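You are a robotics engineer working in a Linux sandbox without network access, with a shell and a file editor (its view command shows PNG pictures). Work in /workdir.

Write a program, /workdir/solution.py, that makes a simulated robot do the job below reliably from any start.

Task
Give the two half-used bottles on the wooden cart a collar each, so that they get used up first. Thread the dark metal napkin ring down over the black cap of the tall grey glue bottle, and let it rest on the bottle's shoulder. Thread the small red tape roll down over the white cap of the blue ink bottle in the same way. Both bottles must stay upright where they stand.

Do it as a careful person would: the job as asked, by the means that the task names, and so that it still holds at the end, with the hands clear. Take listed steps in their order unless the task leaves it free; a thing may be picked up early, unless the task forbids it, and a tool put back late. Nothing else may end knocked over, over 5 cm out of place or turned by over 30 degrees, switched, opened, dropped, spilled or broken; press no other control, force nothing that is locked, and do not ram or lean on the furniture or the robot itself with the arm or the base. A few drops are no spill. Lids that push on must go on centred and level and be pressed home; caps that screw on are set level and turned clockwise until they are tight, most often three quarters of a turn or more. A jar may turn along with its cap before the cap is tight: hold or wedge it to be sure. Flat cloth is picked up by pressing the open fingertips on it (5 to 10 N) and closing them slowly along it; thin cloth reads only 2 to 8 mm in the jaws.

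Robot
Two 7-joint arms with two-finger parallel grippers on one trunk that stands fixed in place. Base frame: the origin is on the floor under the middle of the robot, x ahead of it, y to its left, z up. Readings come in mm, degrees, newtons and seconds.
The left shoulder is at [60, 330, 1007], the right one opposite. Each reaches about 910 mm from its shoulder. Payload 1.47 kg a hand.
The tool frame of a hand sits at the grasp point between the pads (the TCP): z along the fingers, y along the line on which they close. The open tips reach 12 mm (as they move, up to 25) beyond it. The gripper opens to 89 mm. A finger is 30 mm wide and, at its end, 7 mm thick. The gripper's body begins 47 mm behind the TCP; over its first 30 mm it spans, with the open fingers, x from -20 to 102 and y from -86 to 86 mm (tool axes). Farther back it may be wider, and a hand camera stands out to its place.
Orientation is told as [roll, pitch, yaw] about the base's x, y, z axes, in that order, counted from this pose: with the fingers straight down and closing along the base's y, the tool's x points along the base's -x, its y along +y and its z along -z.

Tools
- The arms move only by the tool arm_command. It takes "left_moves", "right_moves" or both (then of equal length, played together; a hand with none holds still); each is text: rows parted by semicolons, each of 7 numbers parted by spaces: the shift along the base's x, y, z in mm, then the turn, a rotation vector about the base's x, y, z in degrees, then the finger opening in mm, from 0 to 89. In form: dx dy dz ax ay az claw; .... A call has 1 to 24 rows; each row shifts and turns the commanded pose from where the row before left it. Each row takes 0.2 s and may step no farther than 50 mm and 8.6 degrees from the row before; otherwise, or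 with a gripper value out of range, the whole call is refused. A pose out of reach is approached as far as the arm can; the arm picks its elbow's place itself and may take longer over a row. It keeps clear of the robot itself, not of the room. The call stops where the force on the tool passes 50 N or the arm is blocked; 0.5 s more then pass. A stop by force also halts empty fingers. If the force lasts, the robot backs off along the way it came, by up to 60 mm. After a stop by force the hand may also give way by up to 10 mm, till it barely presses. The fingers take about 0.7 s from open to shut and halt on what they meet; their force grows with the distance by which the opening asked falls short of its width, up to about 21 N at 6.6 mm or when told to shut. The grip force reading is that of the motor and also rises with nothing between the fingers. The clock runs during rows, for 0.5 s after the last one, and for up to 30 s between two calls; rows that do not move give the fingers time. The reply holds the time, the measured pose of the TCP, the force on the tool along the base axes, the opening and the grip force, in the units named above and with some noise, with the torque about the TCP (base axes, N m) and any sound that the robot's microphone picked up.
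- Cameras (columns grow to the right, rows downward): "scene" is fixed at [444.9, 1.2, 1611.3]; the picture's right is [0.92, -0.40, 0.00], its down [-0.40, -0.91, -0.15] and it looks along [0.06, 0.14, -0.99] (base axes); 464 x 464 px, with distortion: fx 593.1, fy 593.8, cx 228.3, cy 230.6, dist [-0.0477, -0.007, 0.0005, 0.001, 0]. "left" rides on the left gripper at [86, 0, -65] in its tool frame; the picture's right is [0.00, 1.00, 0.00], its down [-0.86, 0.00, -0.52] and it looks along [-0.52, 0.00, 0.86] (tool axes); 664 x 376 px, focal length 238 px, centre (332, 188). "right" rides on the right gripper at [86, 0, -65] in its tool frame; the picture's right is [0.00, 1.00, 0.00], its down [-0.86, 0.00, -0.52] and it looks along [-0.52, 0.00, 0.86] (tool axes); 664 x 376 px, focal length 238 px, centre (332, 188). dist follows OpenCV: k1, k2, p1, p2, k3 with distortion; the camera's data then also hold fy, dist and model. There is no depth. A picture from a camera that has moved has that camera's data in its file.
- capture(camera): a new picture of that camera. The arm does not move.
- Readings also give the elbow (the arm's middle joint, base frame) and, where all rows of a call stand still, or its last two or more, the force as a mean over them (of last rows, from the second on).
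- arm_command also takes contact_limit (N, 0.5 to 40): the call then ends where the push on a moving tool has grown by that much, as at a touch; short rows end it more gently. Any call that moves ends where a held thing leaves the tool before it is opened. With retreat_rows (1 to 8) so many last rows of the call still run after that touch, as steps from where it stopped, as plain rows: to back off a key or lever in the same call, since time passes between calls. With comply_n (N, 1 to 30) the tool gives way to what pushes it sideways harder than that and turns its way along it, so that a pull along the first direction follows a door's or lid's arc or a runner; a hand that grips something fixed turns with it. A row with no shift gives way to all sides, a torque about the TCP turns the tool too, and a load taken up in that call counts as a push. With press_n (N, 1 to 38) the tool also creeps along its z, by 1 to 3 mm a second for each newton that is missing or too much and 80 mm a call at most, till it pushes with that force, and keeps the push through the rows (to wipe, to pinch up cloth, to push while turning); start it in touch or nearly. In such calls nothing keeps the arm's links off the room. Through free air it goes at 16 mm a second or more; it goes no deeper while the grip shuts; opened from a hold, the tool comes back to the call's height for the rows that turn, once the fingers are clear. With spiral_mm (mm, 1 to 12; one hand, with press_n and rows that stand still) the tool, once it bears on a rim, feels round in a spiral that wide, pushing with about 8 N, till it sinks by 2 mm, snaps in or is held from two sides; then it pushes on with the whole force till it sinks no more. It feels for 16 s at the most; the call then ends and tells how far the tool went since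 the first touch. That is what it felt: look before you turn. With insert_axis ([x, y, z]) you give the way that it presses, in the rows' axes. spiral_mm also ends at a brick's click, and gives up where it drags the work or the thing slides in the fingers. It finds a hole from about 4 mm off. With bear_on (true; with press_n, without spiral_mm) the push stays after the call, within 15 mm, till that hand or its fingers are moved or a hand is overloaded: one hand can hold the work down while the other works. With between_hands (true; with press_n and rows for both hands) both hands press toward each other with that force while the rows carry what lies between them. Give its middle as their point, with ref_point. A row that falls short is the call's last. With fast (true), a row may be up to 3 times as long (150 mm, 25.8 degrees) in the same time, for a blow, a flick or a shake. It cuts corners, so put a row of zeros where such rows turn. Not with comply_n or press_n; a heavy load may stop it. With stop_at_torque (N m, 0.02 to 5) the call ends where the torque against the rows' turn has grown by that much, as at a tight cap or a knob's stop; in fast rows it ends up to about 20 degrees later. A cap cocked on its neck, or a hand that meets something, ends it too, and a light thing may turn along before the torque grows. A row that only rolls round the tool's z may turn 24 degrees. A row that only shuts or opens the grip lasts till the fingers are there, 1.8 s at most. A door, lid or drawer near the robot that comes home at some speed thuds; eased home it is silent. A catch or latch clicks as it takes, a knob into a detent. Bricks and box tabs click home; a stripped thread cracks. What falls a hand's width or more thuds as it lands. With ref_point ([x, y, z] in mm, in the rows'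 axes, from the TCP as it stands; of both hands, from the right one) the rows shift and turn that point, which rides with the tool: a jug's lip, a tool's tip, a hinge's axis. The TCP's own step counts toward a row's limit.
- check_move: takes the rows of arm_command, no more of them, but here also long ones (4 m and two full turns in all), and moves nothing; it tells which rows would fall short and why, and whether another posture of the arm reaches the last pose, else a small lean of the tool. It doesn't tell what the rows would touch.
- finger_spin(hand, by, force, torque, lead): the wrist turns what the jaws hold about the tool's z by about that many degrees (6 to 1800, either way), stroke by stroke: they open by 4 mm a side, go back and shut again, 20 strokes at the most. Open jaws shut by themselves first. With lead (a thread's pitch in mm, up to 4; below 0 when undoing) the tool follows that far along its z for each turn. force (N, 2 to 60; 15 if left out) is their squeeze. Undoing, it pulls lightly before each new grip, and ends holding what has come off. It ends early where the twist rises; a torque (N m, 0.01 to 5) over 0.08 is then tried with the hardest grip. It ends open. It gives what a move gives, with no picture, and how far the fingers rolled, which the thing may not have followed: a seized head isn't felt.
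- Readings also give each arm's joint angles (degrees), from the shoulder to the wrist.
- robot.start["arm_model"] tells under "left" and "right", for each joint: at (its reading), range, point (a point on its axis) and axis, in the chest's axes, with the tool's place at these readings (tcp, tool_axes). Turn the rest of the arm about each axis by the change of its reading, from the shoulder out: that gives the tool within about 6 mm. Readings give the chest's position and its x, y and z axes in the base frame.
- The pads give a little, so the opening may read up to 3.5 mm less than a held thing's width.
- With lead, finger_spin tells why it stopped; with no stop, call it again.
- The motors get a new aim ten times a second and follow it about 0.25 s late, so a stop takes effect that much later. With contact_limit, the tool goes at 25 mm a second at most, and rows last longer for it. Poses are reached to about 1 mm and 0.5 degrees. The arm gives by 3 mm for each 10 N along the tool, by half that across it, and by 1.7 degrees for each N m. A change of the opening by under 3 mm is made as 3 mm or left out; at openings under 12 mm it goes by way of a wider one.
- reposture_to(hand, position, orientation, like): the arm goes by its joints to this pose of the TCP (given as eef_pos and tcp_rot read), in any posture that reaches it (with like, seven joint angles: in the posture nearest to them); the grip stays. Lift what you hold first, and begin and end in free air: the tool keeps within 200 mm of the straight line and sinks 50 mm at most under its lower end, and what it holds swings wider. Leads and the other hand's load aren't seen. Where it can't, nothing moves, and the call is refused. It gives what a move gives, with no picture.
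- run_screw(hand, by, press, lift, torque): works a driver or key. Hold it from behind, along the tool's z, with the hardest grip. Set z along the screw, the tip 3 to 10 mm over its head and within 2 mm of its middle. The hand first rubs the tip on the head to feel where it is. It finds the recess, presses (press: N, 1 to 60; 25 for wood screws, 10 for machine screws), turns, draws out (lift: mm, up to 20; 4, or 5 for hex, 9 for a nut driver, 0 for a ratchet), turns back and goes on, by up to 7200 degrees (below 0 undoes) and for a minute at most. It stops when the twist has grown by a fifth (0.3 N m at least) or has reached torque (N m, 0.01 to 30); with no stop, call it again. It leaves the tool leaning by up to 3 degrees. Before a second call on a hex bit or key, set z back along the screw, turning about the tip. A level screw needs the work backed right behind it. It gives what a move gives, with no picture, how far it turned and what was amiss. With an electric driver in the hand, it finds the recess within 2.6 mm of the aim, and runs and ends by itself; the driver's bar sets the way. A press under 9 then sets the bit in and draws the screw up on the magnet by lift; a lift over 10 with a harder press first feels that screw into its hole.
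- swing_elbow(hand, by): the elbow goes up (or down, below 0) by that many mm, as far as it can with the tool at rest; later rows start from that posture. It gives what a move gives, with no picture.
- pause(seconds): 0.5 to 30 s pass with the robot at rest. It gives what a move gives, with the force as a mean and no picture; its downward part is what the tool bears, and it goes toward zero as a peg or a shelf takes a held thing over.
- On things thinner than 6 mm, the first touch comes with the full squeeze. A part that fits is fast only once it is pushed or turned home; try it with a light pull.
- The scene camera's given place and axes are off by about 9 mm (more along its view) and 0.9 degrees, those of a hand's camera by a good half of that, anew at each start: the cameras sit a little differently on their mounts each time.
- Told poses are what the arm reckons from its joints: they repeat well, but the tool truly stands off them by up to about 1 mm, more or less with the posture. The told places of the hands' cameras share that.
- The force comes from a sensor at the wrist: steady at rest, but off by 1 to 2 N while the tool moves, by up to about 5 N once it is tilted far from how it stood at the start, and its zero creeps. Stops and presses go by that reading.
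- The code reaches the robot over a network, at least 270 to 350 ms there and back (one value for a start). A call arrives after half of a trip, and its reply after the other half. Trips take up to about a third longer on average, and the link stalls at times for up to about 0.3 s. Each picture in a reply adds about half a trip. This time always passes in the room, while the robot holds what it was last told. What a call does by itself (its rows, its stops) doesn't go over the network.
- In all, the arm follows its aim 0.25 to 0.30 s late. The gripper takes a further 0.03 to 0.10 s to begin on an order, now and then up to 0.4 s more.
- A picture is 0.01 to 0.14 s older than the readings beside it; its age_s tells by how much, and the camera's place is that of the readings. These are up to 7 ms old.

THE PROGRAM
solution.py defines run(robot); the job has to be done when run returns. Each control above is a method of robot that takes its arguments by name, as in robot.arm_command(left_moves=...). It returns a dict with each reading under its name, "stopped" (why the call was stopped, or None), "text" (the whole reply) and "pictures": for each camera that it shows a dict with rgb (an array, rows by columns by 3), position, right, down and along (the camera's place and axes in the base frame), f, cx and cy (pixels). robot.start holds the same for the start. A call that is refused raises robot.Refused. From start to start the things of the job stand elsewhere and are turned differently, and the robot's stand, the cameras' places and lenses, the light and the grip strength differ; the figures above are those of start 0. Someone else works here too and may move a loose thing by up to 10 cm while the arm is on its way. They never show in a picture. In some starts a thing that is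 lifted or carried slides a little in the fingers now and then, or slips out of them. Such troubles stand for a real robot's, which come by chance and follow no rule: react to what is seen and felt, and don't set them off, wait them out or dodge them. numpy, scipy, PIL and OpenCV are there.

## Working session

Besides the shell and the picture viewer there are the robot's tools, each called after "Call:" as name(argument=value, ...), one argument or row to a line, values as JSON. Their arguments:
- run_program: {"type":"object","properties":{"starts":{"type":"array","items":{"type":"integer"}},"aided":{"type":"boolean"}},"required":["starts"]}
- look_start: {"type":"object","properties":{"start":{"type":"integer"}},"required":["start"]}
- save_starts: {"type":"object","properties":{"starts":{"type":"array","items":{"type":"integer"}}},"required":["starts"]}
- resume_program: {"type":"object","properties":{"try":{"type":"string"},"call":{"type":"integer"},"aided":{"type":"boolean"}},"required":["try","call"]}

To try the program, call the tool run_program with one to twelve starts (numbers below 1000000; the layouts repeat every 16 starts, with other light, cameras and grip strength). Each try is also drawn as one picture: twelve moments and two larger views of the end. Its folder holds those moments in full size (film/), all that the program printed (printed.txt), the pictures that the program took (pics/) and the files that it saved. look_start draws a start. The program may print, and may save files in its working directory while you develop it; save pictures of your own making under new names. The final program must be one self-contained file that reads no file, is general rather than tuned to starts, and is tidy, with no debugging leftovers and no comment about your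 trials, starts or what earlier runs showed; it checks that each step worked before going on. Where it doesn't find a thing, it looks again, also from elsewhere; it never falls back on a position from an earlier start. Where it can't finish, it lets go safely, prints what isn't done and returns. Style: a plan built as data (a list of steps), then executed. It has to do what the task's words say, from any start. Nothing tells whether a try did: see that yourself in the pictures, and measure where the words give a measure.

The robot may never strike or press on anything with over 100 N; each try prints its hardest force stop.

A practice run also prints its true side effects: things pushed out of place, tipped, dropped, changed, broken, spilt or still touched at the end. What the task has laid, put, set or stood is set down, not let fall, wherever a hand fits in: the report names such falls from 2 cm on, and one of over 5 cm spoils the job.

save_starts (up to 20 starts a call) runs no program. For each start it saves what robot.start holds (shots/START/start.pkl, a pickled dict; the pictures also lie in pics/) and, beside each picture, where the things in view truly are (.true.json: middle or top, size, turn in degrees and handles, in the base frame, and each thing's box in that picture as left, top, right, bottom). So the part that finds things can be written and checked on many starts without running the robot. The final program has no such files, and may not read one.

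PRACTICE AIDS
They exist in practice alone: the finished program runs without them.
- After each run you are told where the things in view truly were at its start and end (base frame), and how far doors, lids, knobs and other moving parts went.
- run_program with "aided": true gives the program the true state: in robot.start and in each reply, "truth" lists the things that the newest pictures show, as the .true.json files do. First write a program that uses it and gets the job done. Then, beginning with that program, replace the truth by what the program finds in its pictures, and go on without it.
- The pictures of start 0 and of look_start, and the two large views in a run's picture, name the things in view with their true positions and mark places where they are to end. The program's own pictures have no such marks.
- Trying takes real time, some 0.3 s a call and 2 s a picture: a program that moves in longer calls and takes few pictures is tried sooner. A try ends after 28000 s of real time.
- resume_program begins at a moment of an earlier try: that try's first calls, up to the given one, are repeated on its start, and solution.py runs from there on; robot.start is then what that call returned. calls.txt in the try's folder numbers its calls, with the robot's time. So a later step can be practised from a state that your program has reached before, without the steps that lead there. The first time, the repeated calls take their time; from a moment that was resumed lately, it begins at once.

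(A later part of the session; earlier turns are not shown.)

Call:
resume_program(
  try="030_start5013",
  call=25,
)

```text
start 5013: the program ran to its end; ended at 227 s after 84 calls; force stops 0; side effects: none; picture: runs/031_start5013/film.png
truly, at the start (base frame, mm): napkin ring middle [746.0, -139.0, 739.0], turned -118.0 degrees; glue bottle middle [701.0, 70.0, 792.0], turned 75.0 degrees; paper tape roll middle [708.0, -38.0, 737.0], turned -3.0 degrees; ink bottle middle [561.0, 124.0, 777.0], turned 54.0 degrees; card box lid middle [835.0, -245.0, 911.0], turned -90.0 degrees; flat gift bag middle [624.0, -422.0, 754.0], turned -84.0 degrees; gift card middle [835.0, -290.0, 930.0], turned -100.0 degrees; flat gift bag middle [620.0, -422.0, 747.0], turned -95.0 degrees; flat gift bag middle [621.0, -417.0, 740.0], turned -92.0 degrees; flat gift bag middle [622.0, -421.0, 733.0], turned -84.0 degrees
truly, at the end (base frame, mm): napkin ring middle [702.0, 69.0, 836.0], turned -81.0 degrees; glue bottle middle [701.0, 70.0, 792.0], turned 75.0 degrees; paper tape roll middle [561.0, 123.0, 812.0], turned -11.0 degrees; ink bottle middle [561.0, 124.0, 777.0], turned 54.0 degrees; flat gift bag middle [624.0, -422.0, 754.0], turned -84.0 degrees; flat gift bag middle [620.0, -422.0, 747.0], turned -95.0 degrees; flat gift bag middle [621.0, -417.0, 740.0], turned -92.0 degrees; flat gift bag middle [622.0, -421.0, 733.0], turned -84.0 degrees
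truly, parts that move: cart pull out tray slides from 0 (shut) to 260 (open) mm: 0 at the start, 0 to 0 on the way, 0 at the end
thread the napkin ring onto the glue bottle: Setback: stopped in row 10 (right hand): the held thing left the tool; the commanded pose is now the measured one
the napkin ring has slipped out of the fingers
```

```bash
cd /workdir && grep -v "^ #\|look " runs/031_*/trace.txt | cut -c1-150
```

```text
reset_posture
reset_posture
pick_up napkin ring 
  option right yaw -290 lean 30 room 20 strain 0.5 cant 0
set_down 
  option right yaw -260 lean 31 room 44 strain 0.2 cant 0
SAY Setback stopped in row 10 (right hand): the held thing left the tool; the commanded pose is now the measured one
recover
look_around 
pick_up napkin ring 
  option left yaw 0 lean 15 room 73 strain 0.0 cant 0
  option left yaw 0 lean 16 room 24 strain 0.0 cant 0
  creep touched True foot [701.87  69.5  827.35]
release
look_around 
pick_up tape roll 
  option left yaw 10 lean 30 room 21 strain 0.1 cant 0
  option left yaw 10 lean 30 room 96 strain 0.0 cant 0
  creep touched True foot [561.69 123.12 804.06]
release
look_around 
cpu 15
```

```bash
cd /workdir && grep -c swings_out src/p5_plan.py src/p6_job.py && rm -rf src_v4 && cp -r src src_v4 && ./build.sh final && cp solution.py solution_final_candidate.py && awk 'length>120{print FNR": "length}' solution.py; grep -nE "open\(|pickle|truth|_LOG|trace" solution.py; ls runs | tail -3; md5sum solution.py
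```

```text
src/p5_plan.py:3
src/p6_job.py:1
1484 solution.py
030_start5018
030_start5019
031_start5013
37d55f3a3f43eb52c6b12bb91ebbbca4  solution.py
```

Call:
run_program(
  starts=[6000,6001,6002,6003,6004,6005,6006,6007,6008,6009,6010,6011],
)

```text
start 6000: the program ran to its end; ended at 111 s after 63 calls; force stops 0; side effects: none; picture: runs/032_start6000/film.png
truly, at the start (base frame, mm): napkin ring middle [533.0, 117.0, 739.0], turned -58.0 degrees; glue bottle middle [611.0, 37.0, 792.0], turned -18.0 degrees; paper tape roll middle [598.0, 129.0, 737.0], turned -105.0 degrees; ink bottle middle [674.0, 132.0, 777.0], turned -91.0 degrees; card box lid middle [785.0, -145.0, 911.0], turned -90.0 degrees; gift card middle [785.0, -190.0, 930.0], turned -100.0 degrees; flat gift bag middle [574.0, -322.0, 754.0], turned -84.0 degrees; flat gift bag middle [570.0, -322.0, 747.0], turned -95.0 degrees; flat gift bag middle [571.0, -317.0, 740.0], turned -92.0 degrees; flat gift bag middle [572.0, -321.0, 733.0], turned -84.0 degrees; card box middle [785.0, -145.0, 828.0], turned -90.0 degrees; envelope middle [602.0, -233.0, 661.0], turned -178.0 degrees; booklet middle [607.0, -232.0, 647.0], turned -178.0 degrees; small keepsake box lid middle [820.0, 150.0, 945.0], turned -90.0 degrees; small keepsake box middle [820.0, 150.0, 907.0], turned -90.0 degrees
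truly, at the end (base frame, mm): napkin ring middle [611.0, 37.0, 836.0], turned -58.0 degrees; glue bottle middle [611.0, 37.0, 792.0], turned -18.0 degrees; paper tape roll middle [675.0, 132.0, 812.0], turned -95.0 degrees; ink bottle middle [674.0, 132.0, 777.0], turned -91.0 degrees; flat gift bag middle [574.0, -322.0, 754.0], turned -84.0 degrees; flat gift bag middle [570.0, -322.0, 747.0], turned -95.0 degrees; flat gift bag middle [571.0, -317.0, 740.0], turned -92.0 degrees; flat gift bag middle [572.0, -321.0, 733.0], turned -84.0 degrees; gift card middle [785.0, -190.0, 930.0], turned -100.0 degrees
truly, parts that move: cart pull out tray slides from 0 (shut) to 260 (open) mm: 0 at the start, 0 to 0 on the way, 0 at the end

start 6001: the program ran to its end; ended at 131 s after 65 calls; force stops 0; side effects: none; picture: runs/032_start6001/film.png
truly, at the start (base frame, mm): napkin ring middle [734.0, -104.0, 739.0], turned 120.0 degrees; glue bottle middle [669.0, 71.0, 792.0], turned -85.0 degrees; paper tape roll middle [703.0, 147.0, 737.0], turned -160.0 degrees; ink bottle middle [651.0, -88.0, 777.0], turned -175.0 degrees; flat gift bag middle [674.0, -372.0, 754.0], turned -84.0 degrees; flat gift bag middle [670.0, -372.0, 747.0], turned -95.0 degrees; flat gift bag middle [671.0, -367.0, 740.0], turned -92.0 degrees
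truly, at the end (base frame, mm): napkin ring middle [669.0, 71.0, 836.0], turned 180.0 degrees; glue bottle middle [669.0, 71.0, 792.0], turned -85.0 degrees; paper tape roll middle [651.0, -89.0, 812.0], turned -160.0 degrees; ink bottle middle [651.0, -88.0, 777.0], turned -175.0 degrees; flat gift bag middle [674.0, -372.0, 754.0], turned -84.0 degrees; flat gift bag middle [670.0, -372.0, 747.0], turned -95.0 degrees; flat gift bag middle [671.0, -367.0, 740.0], turned -92.0 degrees; flat gift bag middle [672.0, -371.0, 733.0], turned -84.0 degrees

start 6002: the program ran to its end; ended at 118 s after 61 calls; force stops 0; side effects: none; picture: runs/032_start6002/film.png
truly, at the start (base frame, mm): napkin ring middle [704.0, 111.0, 739.0], turned 111.0 degrees; glue bottle middle [670.0, -58.0, 792.0], turned -71.0 degrees; paper tape roll middle [556.0, 98.0, 737.0], turned -9.0 degrees; ink bottle middle [568.0, 12.0, 777.0], turned -27.0 degrees; flat gift bag middle [624.0, -322.0, 754.0], turned -84.0 degrees; flat gift bag middle [620.0, -322.0, 747.0], turned -95.0 degrees; flat gift bag middle [621.0, -317.0, 740.0], turned -92.0 degrees; flat gift bag middle [622.0, -321.0, 733.0], turned -84.0 degrees; gift card middle [835.0, -190.0, 930.0], turned -100.0 degrees; card box lid middle [835.0, -145.0, 911.0], turned -90.0 degrees
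truly, at the end (base frame, mm): napkin ring middle [670.0, -58.0, 836.0], turned 109.0 degrees; glue bottle middle [670.0, -58.0, 792.0], turned -71.0 degrees; paper tape roll middle [568.0, 12.0, 812.0], turned -9.0 degrees; ink bottle middle [568.0, 12.0, 777.0], turned -27.0 degrees; flat gift bag middle [624.0, -322.0, 754.0], turned -84.0 degrees; flat gift bag middle [620.0, -322.0, 747.0], turned -95.0 degrees; flat gift bag middle [621.0, -317.0, 740.0], turned -92.0 degrees; flat gift bag middle [622.0, -321.0, 733.0], turned -84.0 degrees
truly, parts that move: cart pull out tray slides from 0 (shut) to 260 (open) mm: 0 at the start, 0 to 0 on the way, 0 at the end

start 6003: the program ran to its end; ended at 127 s after 64 calls; force stops 0; side effects: none; picture: runs/032_start6003/film.png
truly, at the start (base frame, mm): napkin ring middle [664.0, -109.0, 739.0], turned 9.0 degrees; glue bottle middle [723.0, 48.0, 792.0], turned -49.0 degrees; paper tape roll middle [717.0, 186.0, 737.0], turned -168.0 degrees; ink bottle middle [723.0, -163.0, 777.0], turned -98.0 degrees
truly, at the end (base frame, mm): napkin ring middle [723.0, 48.0, 836.0], turned 19.0 degrees; glue bottle middle [723.0, 48.0, 792.0], turned -49.0 degrees; paper tape roll middle [723.0, -164.0, 812.0], turned 173.0 degrees; ink bottle middle [723.0, -163.0, 777.0], turned -98.0 degrees; flat gift bag middle [674.0, -372.0, 754.0], turned -84.0 degrees; flat gift bag middle [670.0, -372.0, 747.0], turned -95.0 degrees; flat gift bag middle [671.0, -367.0, 740.0], turned -92.0 degrees; flat gift bag middle [672.0, -371.0, 733.0], turned -84.0 degrees
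truly, parts that move: cart pull out tray slides from 0 (shut) to 260 (open) mm: 0 at the start, 0 to 0 on the way, 0 at the end

start 6004: the program ran to its end; ended at 127 s after 64 calls; force stops 0; side effects: none; picture: runs/032_start6004/film.png
truly, at the start (base frame, mm): napkin ring middle [594.0, 86.0, 739.0], turned 28.0 degrees; glue bottle middle [532.0, 161.0, 792.0], turned 107.0 degrees; paper tape roll middle [516.0, -30.0, 737.0], turned -4.0 degrees; ink bottle middle [670.0, -130.0, 777.0], turned -130.0 degrees; card box lid middle [785.0, -195.0, 911.0], turned -90.0 degrees; gift card middle [785.0, -240.0, 930.0], turned -100.0 degrees; flat gift bag middle [574.0, -372.0, 754.0], turned -84.0 degrees; flat gift bag middle [570.0, -372.0, 747.0], turned -95.0 degrees; flat gift bag middle [571.0, -367.0, 740.0], turned -92.0 degrees; flat gift bag middle [572.0, -371.0, 733.0], turned -84.0 degrees; card box middle [785.0, -195.0, 828.0], turned -90.0 degrees; envelope middle [602.0, -283.0, 661.0], turned -178.0 degrees; small keepsake box lid middle [820.0, 100.0, 945.0], turned -90.0 degrees; booklet middle [607.0, -282.0, 647.0], turned -178.0 degrees; small keepsake box middle [820.0, 100.0, 907.0], turned -90.0 degrees
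truly, at the end (base frame, mm): napkin ring middle [532.0, 159.0, 836.0], turned 28.0 degrees; glue bottle middle [532.0, 161.0, 792.0], turned 107.0 degrees; paper tape roll middle [671.0, -130.0, 812.0], turned -3.0 degrees; ink bottle middle [670.0, -130.0, 777.0], turned -130.0 degrees; flat gift bag middle [574.0, -372.0, 754.0], turned -84.0 degrees; flat gift bag middle [570.0, -372.0, 747.0], turned -95.0 degrees; flat gift bag middle [571.0, -367.0, 740.0], turned -92.0 degrees; flat gift bag middle [572.0, -371.0, 733.0], turned -84.0 degrees; gift card middle [785.0, -240.0, 930.0], turned -100.0 degrees; card box lid middle [785.0, -195.0, 911.0], turned -90.0 degrees; envelope middle [602.0, -283.0, 661.0], turned -178.0 degrees
truly, parts that move: cart pull out tray slides from 0 (shut) to 260 (open) mm: 0 at the start, 0 to 0 on the way, 0 at the end

start 6005: the program ran to its end; ended at 131 s after 65 calls; force stops 0; side effects: none; picture: runs/032_start6005/film.png
truly, at the start (base frame, mm): napkin ring middle [746.0, -139.0, 739.0], turned -118.0 degrees; glue bottle middle [701.0, 70.0, 792.0], turned 75.0 degrees; paper tape roll middle [708.0, -38.0, 737.0], turned -3.0 degrees; ink bottle middle [561.0, 124.0, 777.0], turned 54.0 degrees; flat gift bag middle [624.0, -422.0, 754.0], turned -84.0 degrees; flat gift bag middle [620.0, -422.0, 747.0], turned -95.0 degrees; flat gift bag middle [621.0, -417.0, 740.0], turned -92.0 degrees; card box lid middle [835.0, -245.0, 911.0], turned -90.0 degrees; gift card middle [835.0, -290.0, 930.0], turned -100.0 degrees; flat gift bag middle [622.0, -421.0, 733.0], turned -84.0 degrees
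truly, at the end (base frame, mm): napkin ring middle [701.0, 69.0, 836.0], turned -117.0 degrees; glue bottle middle [701.0, 70.0, 792.0], turned 75.0 degrees; paper tape roll middle [561.0, 123.0, 812.0], turned -4.0 degrees; ink bottle middle [561.0, 124.0, 777.0], turned 54.0 degrees; flat gift bag middle [624.0, -422.0, 754.0], turned -84.0 degrees; flat gift bag middle [620.0, -422.0, 747.0], turned -95.0 degrees; flat gift bag middle [621.0, -417.0, 740.0], turned -92.0 degrees; flat gift bag middle [622.0, -421.0, 733.0], turned -84.0 degrees

start 6006: the program ran to its end; ended at 127 s after 64 calls; force stops 0; side effects: none; picture: runs/032_start6006/film.png
truly, at the start (base frame, mm): napkin ring middle [680.0, 42.0, 739.0], turned -146.0 degrees; glue bottle middle [607.0, -4.0, 792.0], turned 103.0 degrees; paper tape roll middle [621.0, 234.0, 737.0], turned -59.0 degrees; ink bottle middle [743.0, -35.0, 777.0], turned 29.0 degrees; flat gift bag middle [624.0, -322.0, 754.0], turned -84.0 degrees; card box lid middle [835.0, -145.0, 911.0], turned -90.0 degrees; gift card middle [835.0, -190.0, 930.0], turned -100.0 degrees; flat gift bag middle [620.0, -322.0, 747.0], turned -95.0 degrees; small keepsake box lid middle [870.0, 150.0, 945.0], turned -90.0 degrees; flat gift bag middle [621.0, -317.0, 740.0], turned -92.0 degrees; flat gift bag middle [622.0, -321.0, 733.0], turned -84.0 degrees; small keepsake box middle [870.0, 150.0, 907.0], turned -90.0 degrees; keepsake box lid middle [865.0, 150.0, 836.0], turned -90.0 degrees
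truly, at the end (base frame, mm): napkin ring middle [606.0, -5.0, 836.0], turned -147.0 degrees; glue bottle middle [607.0, -4.0, 792.0], turned 103.0 degrees; paper tape roll middle [744.0, -35.0, 812.0], turned -59.0 degrees; ink bottle middle [743.0, -35.0, 777.0], turned 29.0 degrees; flat gift bag middle [624.0, -322.0, 754.0], turned -84.0 degrees; flat gift bag middle [620.0, -322.0, 747.0], turned -95.0 degrees; flat gift bag middle [621.0, -317.0, 740.0], turned -92.0 degrees; flat gift bag middle [622.0, -321.0, 733.0], turned -84.0 degrees

start 6007: the program ran to its end; ended at 142 s after 71 calls; force stops 0; side effects: none; picture: runs/032_start6007/film.png
truly, at the start (base frame, mm): napkin ring middle [555.0, -94.0, 739.0], turned -106.0 degrees; glue bottle middle [658.0, 84.0, 792.0], turned 106.0 degrees; paper tape roll middle [554.0, 120.0, 737.0], turned -84.0 degrees; ink bottle middle [730.0, -64.0, 777.0], turned -67.0 degrees; flat gift bag middle [624.0, -322.0, 754.0], turned -84.0 degrees; flat gift bag middle [620.0, -322.0, 747.0], turned -95.0 degrees; flat gift bag middle [621.0, -317.0, 740.0], turned -92.0 degrees; flat gift bag middle [622.0, -321.0, 733.0], turned -84.0 degrees; gift card middle [835.0, -190.0, 930.0], turned -100.0 degrees; card box lid middle [835.0, -145.0, 911.0], turned -90.0 degrees; booklet middle [663.0, 66.0, 653.0], turned -177.0 degrees; envelope middle [652.0, -233.0, 661.0], turned -178.0 degrees; magazine middle [656.0, -231.0, 658.0], turned 178.0 degrees; magazine middle [651.0, -227.0, 653.0], turned -177.0 degrees; small keepsake box lid middle [870.0, 150.0, 945.0], turned -90.0 degrees
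truly, at the end (base frame, mm): napkin ring middle [658.0, 84.0, 836.0], turned -116.0 degrees; glue bottle middle [658.0, 84.0, 792.0], turned 107.0 degrees; paper tape roll middle [730.0, -64.0, 812.0], turned -68.0 degrees; ink bottle middle [730.0, -64.0, 777.0], turned -67.0 degrees; flat gift bag middle [624.0, -322.0, 754.0], turned -84.0 degrees; flat gift bag middle [620.0, -322.0, 747.0], turned -95.0 degrees; flat gift bag middle [621.0, -317.0, 740.0], turned -92.0 degrees; flat gift bag middle [622.0, -321.0, 733.0], turned -84.0 degrees
truly, parts that move: cart pull out tray slides from 0 (shut) to 260 (open) mm: 0 at the start, 0 to 0 on the way, 0 at the end
thread the napkin ring onto the glue bottle: Setback: things no longer stand as they did

start 6008: the program ran to its end; ended at 156 s after 75 calls; force stops 0; side effects: none; picture: runs/032_start6008/film.png
truly, at the start (base frame, mm): napkin ring middle [654.0, -142.0, 739.0], turned -21.0 degrees; glue bottle middle [547.0, 41.0, 792.0], turned -178.0 degrees; paper tape roll middle [612.0, 42.0, 737.0], turned 143.0 degrees; ink bottle middle [694.0, 189.0, 777.0], turned 21.0 degrees; flat gift bag middle [624.0, -372.0, 754.0], turned -84.0 degrees; flat gift bag middle [620.0, -372.0, 747.0], turned -95.0 degrees; flat gift bag middle [621.0, -367.0, 740.0], turned -92.0 degrees; flat gift bag middle [622.0, -371.0, 733.0], turned -84.0 degrees; card box lid middle [835.0, -195.0, 911.0], turned -90.0 degrees; gift card middle [835.0, -240.0, 930.0], turned -100.0 degrees; envelope middle [652.0, -283.0, 661.0], turned -178.0 degrees; small keepsake box lid middle [870.0, 100.0, 945.0], turned -90.0 degrees; magazine middle [651.0, -277.0, 653.0], turned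 -177.0 degrees; booklet middle [657.0, -282.0, 647.0], turned -178.0 degrees
truly, at the end (base frame, mm): napkin ring middle [547.0, 41.0, 836.0], turned -29.0 degrees; glue bottle middle [547.0, 41.0, 792.0], turned -178.0 degrees; paper tape roll middle [694.0, 187.0, 812.0], turned -56.0 degrees; ink bottle middle [694.0, 189.0, 777.0], turned 21.0 degrees; flat gift bag middle [624.0, -372.0, 754.0], turned -84.0 degrees; flat gift bag middle [620.0, -372.0, 747.0], turned -95.0 degrees; flat gift bag middle [621.0, -367.0, 740.0], turned -92.0 degrees; flat gift bag middle [622.0, -371.0, 733.0], turned -84.0 degrees
truly, parts that move: cart pull out tray slides from 0 (shut) to 260 (open) mm: 0 at the start, 0 to 0 on the way, 0 at the end
thread the napkin ring onto the glue bottle: Setback: things no longer stand as they did

start 6009: the program ran to its end; ended at 124 s after 65 calls; force stops 0; side effects: none; picture: runs/032_start6009/film.png
truly, at the start (base frame, mm): napkin ring middle [742.0, 38.0, 739.0], turned -15.0 degrees; glue bottle middle [755.0, 163.0, 792.0], turned 145.0 degrees; paper tape roll middle [610.0, 180.0, 737.0], turned 170.0 degrees; ink bottle middle [776.0, -177.0, 777.0], turned 179.0 degrees
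truly, at the end (base frame, mm): napkin ring middle [754.0, 163.0, 836.0], turned -5.0 degrees; glue bottle middle [755.0, 163.0, 792.0], turned 145.0 degrees; paper tape roll middle [775.0, -178.0, 812.0], turned 147.0 degrees; ink bottle middle [776.0, -177.0, 777.0], turned 179.0 degrees; flat gift bag middle [674.0, -372.0, 754.0], turned -84.0 degrees; flat gift bag middle [670.0, -372.0, 747.0], turned -95.0 degrees; flat gift bag middle [671.0, -367.0, 740.0], turned -92.0 degrees; flat gift bag middle [672.0, -371.0, 733.0], turned -84.0 degrees
truly, parts that move: cart pull out tray slides from 0 (shut) to 260 (open) mm: 0 at the start, 0 to 0 on the way, 0 at the end

start 6010: the program ran to its end; ended at 118 s after 60 calls; force stops 0; side effects: none; picture: runs/032_start6010/film.png
truly, at the start (base frame, mm): napkin ring middle [624.0, 14.0, 739.0], turned 9.0 degrees; glue bottle middle [520.0, 129.0, 792.0], turned 114.0 degrees; paper tape roll middle [590.0, 234.0, 737.0], turned 112.0 degrees; ink bottle middle [505.0, 15.0, 777.0], turned 130.0 degrees; small keepsake box lid middle [820.0, 150.0, 945.0], turned -90.0 degrees; small keepsake box middle [820.0, 150.0, 907.0], turned -90.0 degrees; keepsake box lid middle [815.0, 150.0, 836.0], turned -90.0 degrees; keepsake box middle [815.0, 150.0, 790.0], turned -90.0 degrees; card box lid middle [785.0, -145.0, 911.0], turned -90.0 degrees; booklet middle [613.0, 66.0, 653.0], turned -177.0 degrees; gift card middle [785.0, -190.0, 930.0], turned -100.0 degrees
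truly, at the end (base frame, mm): napkin ring middle [520.0, 128.0, 836.0], turned 1.0 degrees; glue bottle middle [520.0, 129.0, 792.0], turned 114.0 degrees; paper tape roll middle [505.0, 15.0, 812.0], turned 112.0 degrees; ink bottle middle [505.0, 15.0, 777.0], turned 130.0 degrees; flat gift bag middle [574.0, -322.0, 754.0], turned -84.0 degrees; flat gift bag middle [570.0, -322.0, 747.0], turned -95.0 degrees; flat gift bag middle [571.0, -317.0, 740.0], turned -92.0 degrees; flat gift bag middle [572.0, -321.0, 733.0], turned -84.0 degrees; gift card middle [785.0, -190.0, 930.0], turned -100.0 degrees
truly, parts that move: cart pull out tray slides from 0 (shut) to 260 (open) mm: 0 at the start, 0 to 0 on the way, 0 at the end

start 6011: the program ran to its end; ended at 111 s after 60 calls; force stops 0; side effects: none; picture: runs/032_start6011/film.png
truly, at the start (base frame, mm): napkin ring middle [729.0, -58.0, 739.0], turned 87.0 degrees; glue bottle middle [650.0, 142.0, 792.0], turned 9.0 degrees; paper tape roll middle [561.0, 6.0, 737.0], turned -33.0 degrees; ink bottle middle [625.0, -4.0, 777.0], turned 169.0 degrees
truly, at the end (base frame, mm): napkin ring middle [650.0, 141.0, 836.0], turned 92.0 degrees; glue bottle middle [650.0, 142.0, 792.0], turned 9.0 degrees; paper tape roll middle [625.0, -4.0, 812.0], turned -32.0 degrees; ink bottle middle [625.0, -4.0, 777.0], turned 169.0 degrees; flat gift bag middle [624.0, -372.0, 754.0], turned -84.0 degrees; flat gift bag middle [620.0, -372.0, 747.0], turned -95.0 degrees; flat gift bag middle [621.0, -367.0, 740.0], turned -92.0 degrees; flat gift bag middle [622.0, -371.0, 733.0], turned -84.0 degrees
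truly, parts that move: cart pull out tray slides from 0 (shut) to 260 (open) mm: 0 at the start, 0 to 0 on the way, 0 at the end
```

```bash
cd /workdir && md5sum solution.py solution_final_candidate.py && wc -l solution.py && grep -n "open(\|imwrite\|pickle\|truth\|np.load\|np.save" solution.py | head
```

```text
37d55f3a3f43eb52c6b12bb91ebbbca4  solution.py
37d55f3a3f43eb52c6b12bb91ebbbca4  solution_final_candidate.py
1484 solution.py
```

Call:
run_program(
  starts=[6012,6013,6014,6015,7000,7001,7002,7003,7004,7005,7006,7007],
)

```text
start 6012: the program ran to its end; ended at 123 s after 62 calls; force stops 0; side effects: none; picture: runs/033_start6012/film.png
truly, at the start (base frame, mm): napkin ring middle [658.0, -128.0, 739.0], turned -13.0 degrees; glue bottle middle [508.0, -81.0, 792.0], turned 118.0 degrees; paper tape roll middle [511.0, 178.0, 737.0], turned -147.0 degrees; ink bottle middle [493.0, 51.0, 777.0], turned -122.0 degrees; gift card middle [785.0, -240.0, 930.0], turned -100.0 degrees; flat gift bag middle [574.0, -372.0, 754.0], turned -84.0 degrees; card box lid middle [785.0, -195.0, 911.0], turned -90.0 degrees; flat gift bag middle [570.0, -371.0, 747.0], turned -95.0 degrees; flat gift bag middle [572.0, -367.0, 740.0], turned -92.0 degrees; flat gift bag middle [572.0, -371.0, 733.0], turned -84.0 degrees; card box middle [785.0, -195.0, 828.0], turned -90.0 degrees; envelope middle [603.0, -283.0, 661.0], turned -178.0 degrees; magazine middle [601.0, -277.0, 653.0], turned -177.0 degrees; booklet middle [607.0, -282.0, 647.0], turned -178.0 degrees; cart pull out tray middle [690.0, -230.0, 635.0], slid to 0.0 (shut 0.0, open 260.0); album box middle [890.0, -200.0, 850.0], turned -90.0 degrees
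truly, at the end (base frame, mm): napkin ring middle [508.0, -81.0, 836.0], turned -13.0 degrees; glue bottle middle [508.0, -81.0, 792.0], turned 119.0 degrees; paper tape roll middle [493.0, 51.0, 812.0], turned -147.0 degrees; ink bottle middle [493.0, 51.0, 777.0], turned -122.0 degrees; flat gift bag middle [574.0, -372.0, 754.0], turned -84.0 degrees; flat gift bag middle [570.0, -371.0, 747.0], turned -95.0 degrees; flat gift bag middle [572.0, -367.0, 740.0], turned -92.0 degrees; flat gift bag middle [572.0, -371.0, 733.0], turned -84.0 degrees; gift card middle [785.0, -240.0, 930.0], turned -100.0 degrees; card box lid middle [785.0, -195.0, 911.0], turned -90.0 degrees
truly, parts that move: cart pull out tray slides from 0 (shut) to 260 (open) mm: 0 at the start, 0 to 0 on the way, 0 at the end

start 6013: the program ran to its end; ended at 120 s after 61 calls; force stops 0; side effects: none; picture: runs/033_start6013/film.png
truly, at the start (base frame, mm): napkin ring middle [585.0, -160.0, 739.0], turned 78.0 degrees; glue bottle middle [661.0, -169.0, 792.0], turned 27.0 degrees; paper tape roll middle [572.0, -9.0, 737.0], turned 87.0 degrees; ink bottle middle [665.0, -6.0, 777.0], turned -111.0 degrees; flat gift bag middle [624.0, -372.0, 754.0], turned -84.0 degrees; flat gift bag middle [620.0, -372.0, 747.0], turned -95.0 degrees; booklet middle [663.0, 16.0, 653.0], turned -177.0 degrees; flat gift bag middle [621.0, -367.0, 740.0], turned -92.0 degrees; magazine middle [661.0, 20.0, 648.0], turned 179.0 degrees; small keepsake box lid middle [870.0, 100.0, 945.0], turned -90.0 degrees; flat gift bag middle [622.0, -371.0, 733.0], turned -84.0 degrees; small keepsake box middle [870.0, 100.0, 907.0], turned -90.0 degrees; keepsake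 box lid middle [865.0, 100.0, 836.0], turned -90.0 degrees
truly, at the end (base frame, mm): napkin ring middle [661.0, -169.0, 836.0], turned 78.0 degrees; glue bottle middle [661.0, -169.0, 792.0], turned 27.0 degrees; paper tape roll middle [665.0, -6.0, 812.0], turned 87.0 degrees; ink bottle middle [665.0, -6.0, 777.0], turned -111.0 degrees; flat gift bag middle [624.0, -372.0, 754.0], turned -84.0 degrees; flat gift bag middle [620.0, -372.0, 747.0], turned -95.0 degrees; flat gift bag middle [621.0, -367.0, 740.0], turned -92.0 degrees; flat gift bag middle [622.0, -371.0, 733.0], turned -84.0 degrees
truly, parts that move: cart pull out tray slides from 0 (shut) to 260 (open) mm: 0 at the start, 0 to 0 on the way, 0 at the end

start 6014: the program ran to its end; ended at 140 s after 72 calls; force stops 0; side effects: none; picture: runs/033_start6014/film.png
truly, at the start (base frame, mm): napkin ring middle [671.0, -24.0, 739.0], turned -141.0 degrees; glue bottle middle [741.0, -96.0, 792.0], turned -26.0 degrees; paper tape roll middle [622.0, 57.0, 737.0], turned -65.0 degrees; ink bottle middle [711.0, 190.0, 777.0], turned 134.0 degrees; flat gift bag middle [674.0, -322.0, 754.0], turned -84.0 degrees; flat gift bag middle [670.0, -322.0, 747.0], turned -95.0 degrees; flat gift bag middle [671.0, -317.0, 740.0], turned -92.0 degrees; card box lid middle [885.0, -145.0, 911.0], turned -90.0 degrees; gift card middle [885.0, -190.0, 930.0], turned -100.0 degrees; flat gift bag middle [672.0, -321.0, 733.0], turned -84.0 degrees
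truly, at the end (base frame, mm): napkin ring middle [741.0, -97.0, 836.0], turned -133.0 degrees; glue bottle middle [741.0, -96.0, 792.0], turned -26.0 degrees; paper tape roll middle [711.0, 189.0, 812.0], turned -65.0 degrees; ink bottle middle [711.0, 190.0, 777.0], turned 134.0 degrees; flat gift bag middle [674.0, -322.0, 754.0], turned -84.0 degrees; flat gift bag middle [670.0, -322.0, 747.0], turned -95.0 degrees; flat gift bag middle [671.0, -317.0, 740.0], turned -92.0 degrees; flat gift bag middle [672.0, -321.0, 733.0], turned -84.0 degrees
truly, parts that move: cart pull out tray slides from 0 (shut) to 260 (open) mm: 0 at the start, 0 to 0 on the way, 0 at the end
thread the napkin ring onto the glue bottle: Setback: things no longer stand as they did

start 6015: the program ran to its end; ended at 132 s after 63 calls; force stops 0; side effects: none; picture: runs/033_start6015/film.png
truly, at the start (base frame, mm): napkin ring middle [617.0, -159.0, 739.0], turned 145.0 degrees; glue bottle middle [629.0, -88.0, 792.0], turned 0.0 degrees; paper tape roll middle [643.0, -13.0, 737.0], turned 89.0 degrees; ink bottle middle [527.0, 25.0, 777.0], turned 3.0 degrees; flat gift bag middle [574.0, -372.0, 754.0], turned -84.0 degrees; flat gift bag middle [570.0, -372.0, 747.0], turned -95.0 degrees; flat gift bag middle [571.0, -367.0, 740.0], turned -92.0 degrees; gift card middle [785.0, -240.0, 930.0], turned -100.0 degrees; card box lid middle [785.0, -195.0, 911.0], turned -90.0 degrees; flat gift bag middle [572.0, -371.0, 733.0], turned -84.0 degrees; small keepsake box lid middle [820.0, 100.0, 945.0], turned -90.0 degrees; small keepsake box middle [820.0, 100.0, 907.0], turned -90.0 degrees; keepsake box lid middle [815.0, 100.0,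 836.0], turned -90.0 degrees; envelope middle [602.0, -283.0, 661.0], turned -178.0 degrees; card box middle [785.0, -195.0, 828.0], turned -90.0 degrees; magazine middle [601.0, -277.0, 653.0], turned -177.0 degrees
truly, at the end (base frame, mm): napkin ring middle [629.0, -89.0, 836.0], turned 144.0 degrees; glue bottle middle [629.0, -88.0, 792.0], turned 0.0 degrees; paper tape roll middle [527.0, 25.0, 812.0], turned 89.0 degrees; ink bottle middle [527.0, 25.0, 777.0], turned 3.0 degrees; flat gift bag middle [574.0, -372.0, 754.0], turned -84.0 degrees; flat gift bag middle [570.0, -372.0, 747.0], turned -95.0 degrees; flat gift bag middle [571.0, -367.0, 740.0], turned -92.0 degrees; flat gift bag middle [572.0, -371.0, 733.0], turned -84.0 degrees; gift card middle [785.0, -240.0, 930.0], turned -100.0 degrees; card box lid middle [785.0, -195.0, 911.0], turned -90.0 degrees
truly, parts that move: cart pull out tray slides from 0 (shut) to 260 (open) mm: 0 at the start, 0 to 0 on the way, 0 at the end

start 7000: the program ran to its end; ended at 141 s after 67 calls; force stops 0; side effects: none; picture: runs/033_start7000/film.png
truly, at the start (base frame, mm): napkin ring middle [654.0, -142.0, 739.0], turned -21.0 degrees; glue bottle middle [547.0, 41.0, 792.0], turned -178.0 degrees; paper tape roll middle [612.0, 42.0, 737.0], turned 143.0 degrees; ink bottle middle [694.0, 189.0, 777.0], turned 21.0 degrees
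truly, at the end (base frame, mm): napkin ring middle [547.0, 41.0, 836.0], turned -14.0 degrees; glue bottle middle [547.0, 41.0, 792.0], turned -178.0 degrees; paper tape roll middle [694.0, 188.0, 812.0], turned -37.0 degrees; ink bottle middle [694.0, 189.0, 777.0], turned 21.0 degrees; flat gift bag middle [624.0, -372.0, 754.0], turned -84.0 degrees; flat gift bag middle [620.0, -372.0, 747.0], turned -95.0 degrees; flat gift bag middle [621.0, -367.0, 740.0], turned -92.0 degrees; flat gift bag middle [622.0, -371.0, 733.0], turned -84.0 degrees
truly, parts that move: cart pull out tray slides from 0 (shut) to 260 (open) mm: 0 at the start, 0 to 0 on the way, 0 at the end

start 7001: the program ran to its end; ended at 125 s after 65 calls; force stops 0; side effects: none; picture: runs/033_start7001/film.png
truly, at the start (base frame, mm): napkin ring middle [742.0, 38.0, 739.0], turned -15.0 degrees; glue bottle middle [755.0, 163.0, 792.0], turned 145.0 degrees; paper tape roll middle [610.0, 180.0, 737.0], turned 170.0 degrees; ink bottle middle [776.0, -177.0, 777.0], turned 179.0 degrees; flat gift bag middle [674.0, -372.0, 754.0], turned -84.0 degrees; flat gift bag middle [670.0, -371.0, 747.0], turned -95.0 degrees; flat gift bag middle [672.0, -367.0, 740.0], turned -92.0 degrees; flat gift bag middle [672.0, -371.0, 733.0], turned -84.0 degrees
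truly, at the end (base frame, mm): napkin ring middle [754.0, 163.0, 836.0], turned -5.0 degrees; glue bottle middle [755.0, 163.0, 792.0], turned 145.0 degrees; paper tape roll middle [776.0, -177.0, 812.0], turned 148.0 degrees; ink bottle middle [776.0, -177.0, 777.0], turned 179.0 degrees; flat gift bag middle [674.0, -372.0, 754.0], turned -84.0 degrees; flat gift bag middle [670.0, -371.0, 747.0], turned -95.0 degrees; flat gift bag middle [672.0, -367.0, 740.0], turned -92.0 degrees; flat gift bag middle [672.0, -371.0, 733.0], turned -84.0 degrees
truly, parts that move: cart pull out tray slides from 0 (shut) to 260 (open) mm: 0 at the start, 0 to 0 on the way, 0 at the end

start 7002: the program ran to its end; ended at 135 s after 68 calls; force stops 0; side effects: none; picture: runs/033_start7002/film.png
truly, at the start (base frame, mm): napkin ring middle [624.0, 14.0, 739.0], turned 9.0 degrees; glue bottle middle [520.0, 129.0, 792.0], turned 114.0 degrees; paper tape roll middle [590.0, 234.0, 737.0], turned 112.0 degrees; ink bottle middle [505.0, 15.0, 777.0], turned 130.0 degrees; card box lid middle [785.0, -145.0, 911.0], turned -90.0 degrees; gift card middle [785.0, -190.0, 930.0], turned -100.0 degrees; flat gift bag middle [574.0, -322.0, 754.0], turned -84.0 degrees; flat gift bag middle [570.0, -322.0, 747.0], turned -95.0 degrees; card box middle [785.0, -145.0, 828.0], turned -90.0 degrees; flat gift bag middle [571.0, -317.0, 740.0], turned -92.0 degrees; flat gift bag middle [572.0, -321.0, 733.0], turned -84.0 degrees; envelope middle [602.0, -233.0, 661.0], turned -178.0 degrees; magazine middle [601.0, -227.0, 653.0], turned -177.0 degrees; booklet middle [607.0, -232.0, 647.0], turned -178.0 degrees; small keepsake box lid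 middle [820.0, 150.0, 945.0], turned -90.0 degrees; small keepsake box middle [820.0, 150.0, 907.0], turned -90.0 degrees
truly, at the end (base frame, mm): napkin ring middle [520.0, 129.0, 836.0], turned 8.0 degrees; glue bottle middle [520.0, 129.0, 792.0], turned 114.0 degrees; paper tape roll middle [505.0, 16.0, 812.0], turned 112.0 degrees; ink bottle middle [505.0, 15.0, 777.0], turned 130.0 degrees; flat gift bag middle [574.0, -322.0, 754.0], turned -84.0 degrees; flat gift bag middle [570.0, -322.0, 747.0], turned -95.0 degrees; flat gift bag middle [571.0, -317.0, 740.0], turned -92.0 degrees; flat gift bag middle [572.0, -321.0, 733.0], turned -84.0 degrees; gift card middle [785.0, -190.0, 930.0], turned -100.0 degrees
truly, parts that move: cart pull out tray slides from 0 (shut) to 260 (open) mm: 0 at the start, 0 to 0 on the way, 0 at the end
thread the napkin ring onto the glue bottle: Setback: the napkin ring is not in sight

start 7003: the program ran to its end; ended at 117 s after 60 calls; force stops 0; side effects: none; picture: runs/033_start7003/film.png
truly, at the start (base frame, mm): napkin ring middle [729.0, -58.0, 739.0], turned 87.0 degrees; glue bottle middle [650.0, 142.0, 792.0], turned 9.0 degrees; paper tape roll middle [561.0, 6.0, 737.0], turned -33.0 degrees; ink bottle middle [625.0, -4.0, 777.0], turned 169.0 degrees; card box lid middle [835.0, -195.0, 911.0], turned -90.0 degrees; gift card middle [835.0, -240.0, 930.0], turned -100.0 degrees; flat gift bag middle [624.0, -372.0, 754.0], turned -84.0 degrees; flat gift bag middle [620.0, -372.0, 747.0], turned -95.0 degrees; flat gift bag middle [621.0, -367.0, 740.0], turned -92.0 degrees; flat gift bag middle [622.0, -371.0, 733.0], turned -84.0 degrees
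truly, at the end (base frame, mm): napkin ring middle [650.0, 142.0, 836.0], turned 91.0 degrees; glue bottle middle [650.0, 142.0, 792.0], turned 9.0 degrees; paper tape roll middle [625.0, -4.0, 812.0], turned -32.0 degrees; ink bottle middle [625.0, -4.0, 777.0], turned 169.0 degrees; flat gift bag middle [624.0, -372.0, 754.0], turned -84.0 degrees; flat gift bag middle [620.0, -372.0, 747.0], turned -95.0 degrees; flat gift bag middle [621.0, -367.0, 740.0], turned -92.0 degrees; flat gift bag middle [622.0, -371.0, 733.0], turned -84.0 degrees
truly, parts that move: cart pull out tray slides from 0 (shut) to 260 (open) mm: 0 at the start, 0 to 0 on the way, 0 at the end

start 7004: the program ran to its end; ended at 129 s after 70 calls; force stops 0; side effects: none; picture: runs/033_start7004/film.png
truly, at the start (base frame, mm): napkin ring middle [658.0, -128.0, 739.0], turned -13.0 degrees; glue bottle middle [508.0, -81.0, 792.0], turned 118.0 degrees; paper tape roll middle [511.0, 178.0, 737.0], turned -147.0 degrees; ink bottle middle [493.0, 51.0, 777.0], turned -122.0 degrees; card box lid middle [785.0, -195.0, 911.0], turned -90.0 degrees; gift card middle [785.0, -240.0, 930.0], turned -100.0 degrees; small keepsake box lid middle [820.0, 100.0, 945.0], turned -90.0 degrees; small keepsake box middle [820.0, 100.0, 907.0], turned -90.0 degrees; flat gift bag middle [574.0, -372.0, 754.0], turned -84.0 degrees; keepsake box lid middle [815.0, 100.0, 836.0], turned -90.0 degrees; flat gift bag middle [570.0, -372.0, 747.0], turned -95.0 degrees; flat gift bag middle [571.0, -367.0, 740.0], turned -92.0 degrees; flat gift bag middle [572.0, -371.0, 733.0], turned -84.0 degrees; card box middle [785.0, -195.0, 828.0], turned -90.0 degrees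; envelope middle [602.0, -283.0, 661.0], turned -178.0 degrees; keepsake box middle [815.0, 100.0, 790.0], turned -90.0 degrees
truly, at the end (base frame, mm): napkin ring middle [508.0, -82.0, 836.0], turned -13.0 degrees; glue bottle middle [508.0, -81.0, 792.0], turned 118.0 degrees; paper tape roll middle [493.0, 51.0, 812.0], turned -148.0 degrees; ink bottle middle [493.0, 51.0, 777.0], turned -122.0 degrees; flat gift bag middle [574.0, -372.0, 754.0], turned -84.0 degrees; flat gift bag middle [570.0, -372.0, 747.0], turned -95.0 degrees; flat gift bag middle [571.0, -367.0, 740.0], turned -92.0 degrees; flat gift bag middle [572.0, -371.0, 733.0], turned -84.0 degrees; gift card middle [785.0, -240.0, 930.0], turned -100.0 degrees; card box lid middle [785.0, -195.0, 911.0], turned -90.0 degrees
truly, parts that move: cart pull out tray slides from 0 (shut) to 260 (open) mm: 0 at the start, 0 to 0 on the way, 0 at the end

start 7005: the program ran to its end; ended at 121 s after 61 calls; force stops 0; side effects: none; picture: runs/033_start7005/film.png
truly, at the start (base frame, mm): napkin ring middle [585.0, -160.0, 739.0], turned 78.0 degrees; glue bottle middle [661.0, -169.0, 792.0], turned 27.0 degrees; paper tape roll middle [572.0, -9.0, 737.0], turned 87.0 degrees; ink bottle middle [665.0, -6.0, 777.0], turned -111.0 degrees; flat gift bag middle [624.0, -372.0, 754.0], turned -84.0 degrees; flat gift bag middle [620.0, -372.0, 747.0], turned -95.0 degrees; flat gift bag middle [621.0, -367.0, 740.0], turned -92.0 degrees; flat gift bag middle [622.0, -371.0, 733.0], turned -84.0 degrees
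truly, at the end (base frame, mm): napkin ring middle [661.0, -169.0, 836.0], turned 78.0 degrees; glue bottle middle [661.0, -169.0, 792.0], turned 27.0 degrees; paper tape roll middle [665.0, -6.0, 812.0], turned 87.0 degrees; ink bottle middle [665.0, -6.0, 777.0], turned -111.0 degrees; flat gift bag middle [624.0, -372.0, 754.0], turned -84.0 degrees; flat gift bag middle [620.0, -372.0, 747.0], turned -95.0 degrees; flat gift bag middle [621.0, -367.0, 740.0], turned -92.0 degrees; flat gift bag middle [622.0, -371.0, 733.0], turned -84.0 degrees
truly, parts that move: cart pull out tray slides from 0 (shut) to 260 (open) mm: 0 at the start, 0 to 0 on the way, 0 at the end

start 7006: the program ran to its end; ended at 138 s after 78 calls; force stops 0; side effects: ring tipped; ring was dropped, not set down; picture: runs/033_start7006/film.png
truly, at the start (base frame, mm): napkin ring middle [671.0, -24.0, 739.0], turned -141.0 degrees; glue bottle middle [741.0, -96.0, 792.0], turned -26.0 degrees; paper tape roll middle [622.0, 57.0, 737.0], turned -65.0 degrees; ink bottle middle [711.0, 190.0, 777.0], turned 134.0 degrees
truly, at the end (base frame, mm): napkin ring middle [691.0, -156.0, 747.0], turned 170.0 degrees; glue bottle middle [741.0, -96.0, 792.0], turned -26.0 degrees; paper tape roll middle [711.0, 190.0, 812.0], turned -58.0 degrees; ink bottle middle [711.0, 190.0, 777.0], turned 134.0 degrees; flat gift bag middle [674.0, -324.0, 754.0], turned -84.0 degrees; flat gift bag middle [670.0, -322.0, 747.0], turned -95.0 degrees; flat gift bag middle [671.0, -317.0, 740.0], turned -92.0 degrees; flat gift bag middle [672.0, -321.0, 733.0], turned -84.0 degrees
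truly, parts that move: cart pull out tray slides from 0 (shut) to 260 (open) mm: 0 at the start, 0 to 0 on the way, 0 at the end
thread the napkin ring onto the glue bottle: Setback: stopped in row 9 (right hand): the held thing left the tool; the commanded pose is now the measured one
the napkin ring has slipped out of the fingers
thread the napkin ring onto the glue bottle: Setback: no hand can tip the napkin ring where it was seen
thread the napkin ring onto the glue bottle: Setback: no hand can tip the napkin ring where it was seen
thread the napkin ring onto the glue bottle: Setback: no hand can tip the napkin ring where it was seen
thread the napkin ring onto the glue bottle: Setback: no hand can tip the napkin ring where it was seen
thread the napkin ring onto the glue bottle: Setback: no hand can tip the napkin ring where it was seen
thread the napkin ring onto the glue bottle: Setback: no hand can tip the napkin ring where it was seen
thread the napkin ring onto the glue bottle: Setback: no hand can tip the napkin ring where it was seen
thread the napkin ring onto the glue bottle: Setback: no hand can tip the napkin ring where it was seen
thread the napkin ring onto the glue bottle: Setback: no hand can tip the napkin ring where it was seen
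thread the napkin ring onto the glue bottle: Setback: no hand can tip the napkin ring where it was seen
thread the napkin ring onto the glue bottle: Setback: no hand can tip the napkin ring where it was seen
thread the napkin ring onto the glue bottle: Setback: no hand can tip the napkin ring where it was seen
thread the napkin ring onto the glue bottle: Setback: no hand can tip the napkin ring where it was seen
thread the napkin ring onto the glue bottle: Setback: no hand can tip the napkin ring where it was seen
thread the napkin ring onto the glue bottle: Setback: no hand can tip the napkin ring where it was seen
thread the tape roll onto the ink bottle: ValueError: max() iterable argument is empty
NOT DONE: thread the napkin ring onto the glue bottle

start 7007: the program ran to its end; ended at 159 s after 80 calls; force stops 0; side effects: none; picture: runs/033_start7007/film.png
truly, at the start (base frame, mm): napkin ring middle [617.0, -159.0, 739.0], turned 145.0 degrees; glue bottle middle [629.0, -88.0, 792.0], turned 0.0 degrees; paper tape roll middle [643.0, -13.0, 737.0], turned 89.0 degrees; ink bottle middle [527.0, 25.0, 777.0], turned 3.0 degrees; flat gift bag middle [574.0, -372.0, 754.0], turned -84.0 degrees; flat gift bag middle [570.0, -372.0, 747.0], turned -95.0 degrees; flat gift bag middle [571.0, -367.0, 740.0], turned -92.0 degrees; gift card middle [785.0, -240.0, 930.0], turned -100.0 degrees; card box lid middle [785.0, -195.0, 911.0], turned -90.0 degrees; flat gift bag middle [572.0, -371.0, 733.0], turned -84.0 degrees; small keepsake box lid middle [820.0, 100.0, 945.0], turned -90.0 degrees; envelope middle [602.0, -283.0, 661.0], turned -178.0 degrees; card box middle [785.0, -195.0, 828.0], turned -90.0 degrees; small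 keepsake box middle [820.0, 100.0, 907.0], turned -90.0 degrees
truly, at the end (base frame, mm): napkin ring middle [629.0, -89.0, 836.0], turned 137.0 degrees; glue bottle middle [629.0, -88.0, 792.0], turned 0.0 degrees; paper tape roll middle [527.0, 25.0, 812.0], turned 89.0 degrees; ink bottle middle [527.0, 25.0, 777.0], turned 3.0 degrees; flat gift bag middle [574.0, -372.0, 754.0], turned -84.0 degrees; flat gift bag middle [570.0, -372.0, 747.0], turned -95.0 degrees; flat gift bag middle [571.0, -367.0, 740.0], turned -92.0 degrees; flat gift bag middle [572.0, -371.0, 733.0], turned -84.0 degrees; gift card middle [785.0, -240.0, 930.0], turned -100.0 degrees; card box lid middle [785.0, -195.0, 911.0], turned -90.0 degrees; envelope middle [602.0, -283.0, 661.0], turned -178.0 degrees
truly, parts that move: cart pull out tray slides from 0 (shut) to 260 (open) mm: 0 at the start, 0 to 0 on the way, 0 at the end
thread the napkin ring onto the glue bottle: Setback: stopped in row 6 (right hand): the held thing left the tool; the commanded pose is now the measured one
the napkin ring has slipped out of the fingers
```

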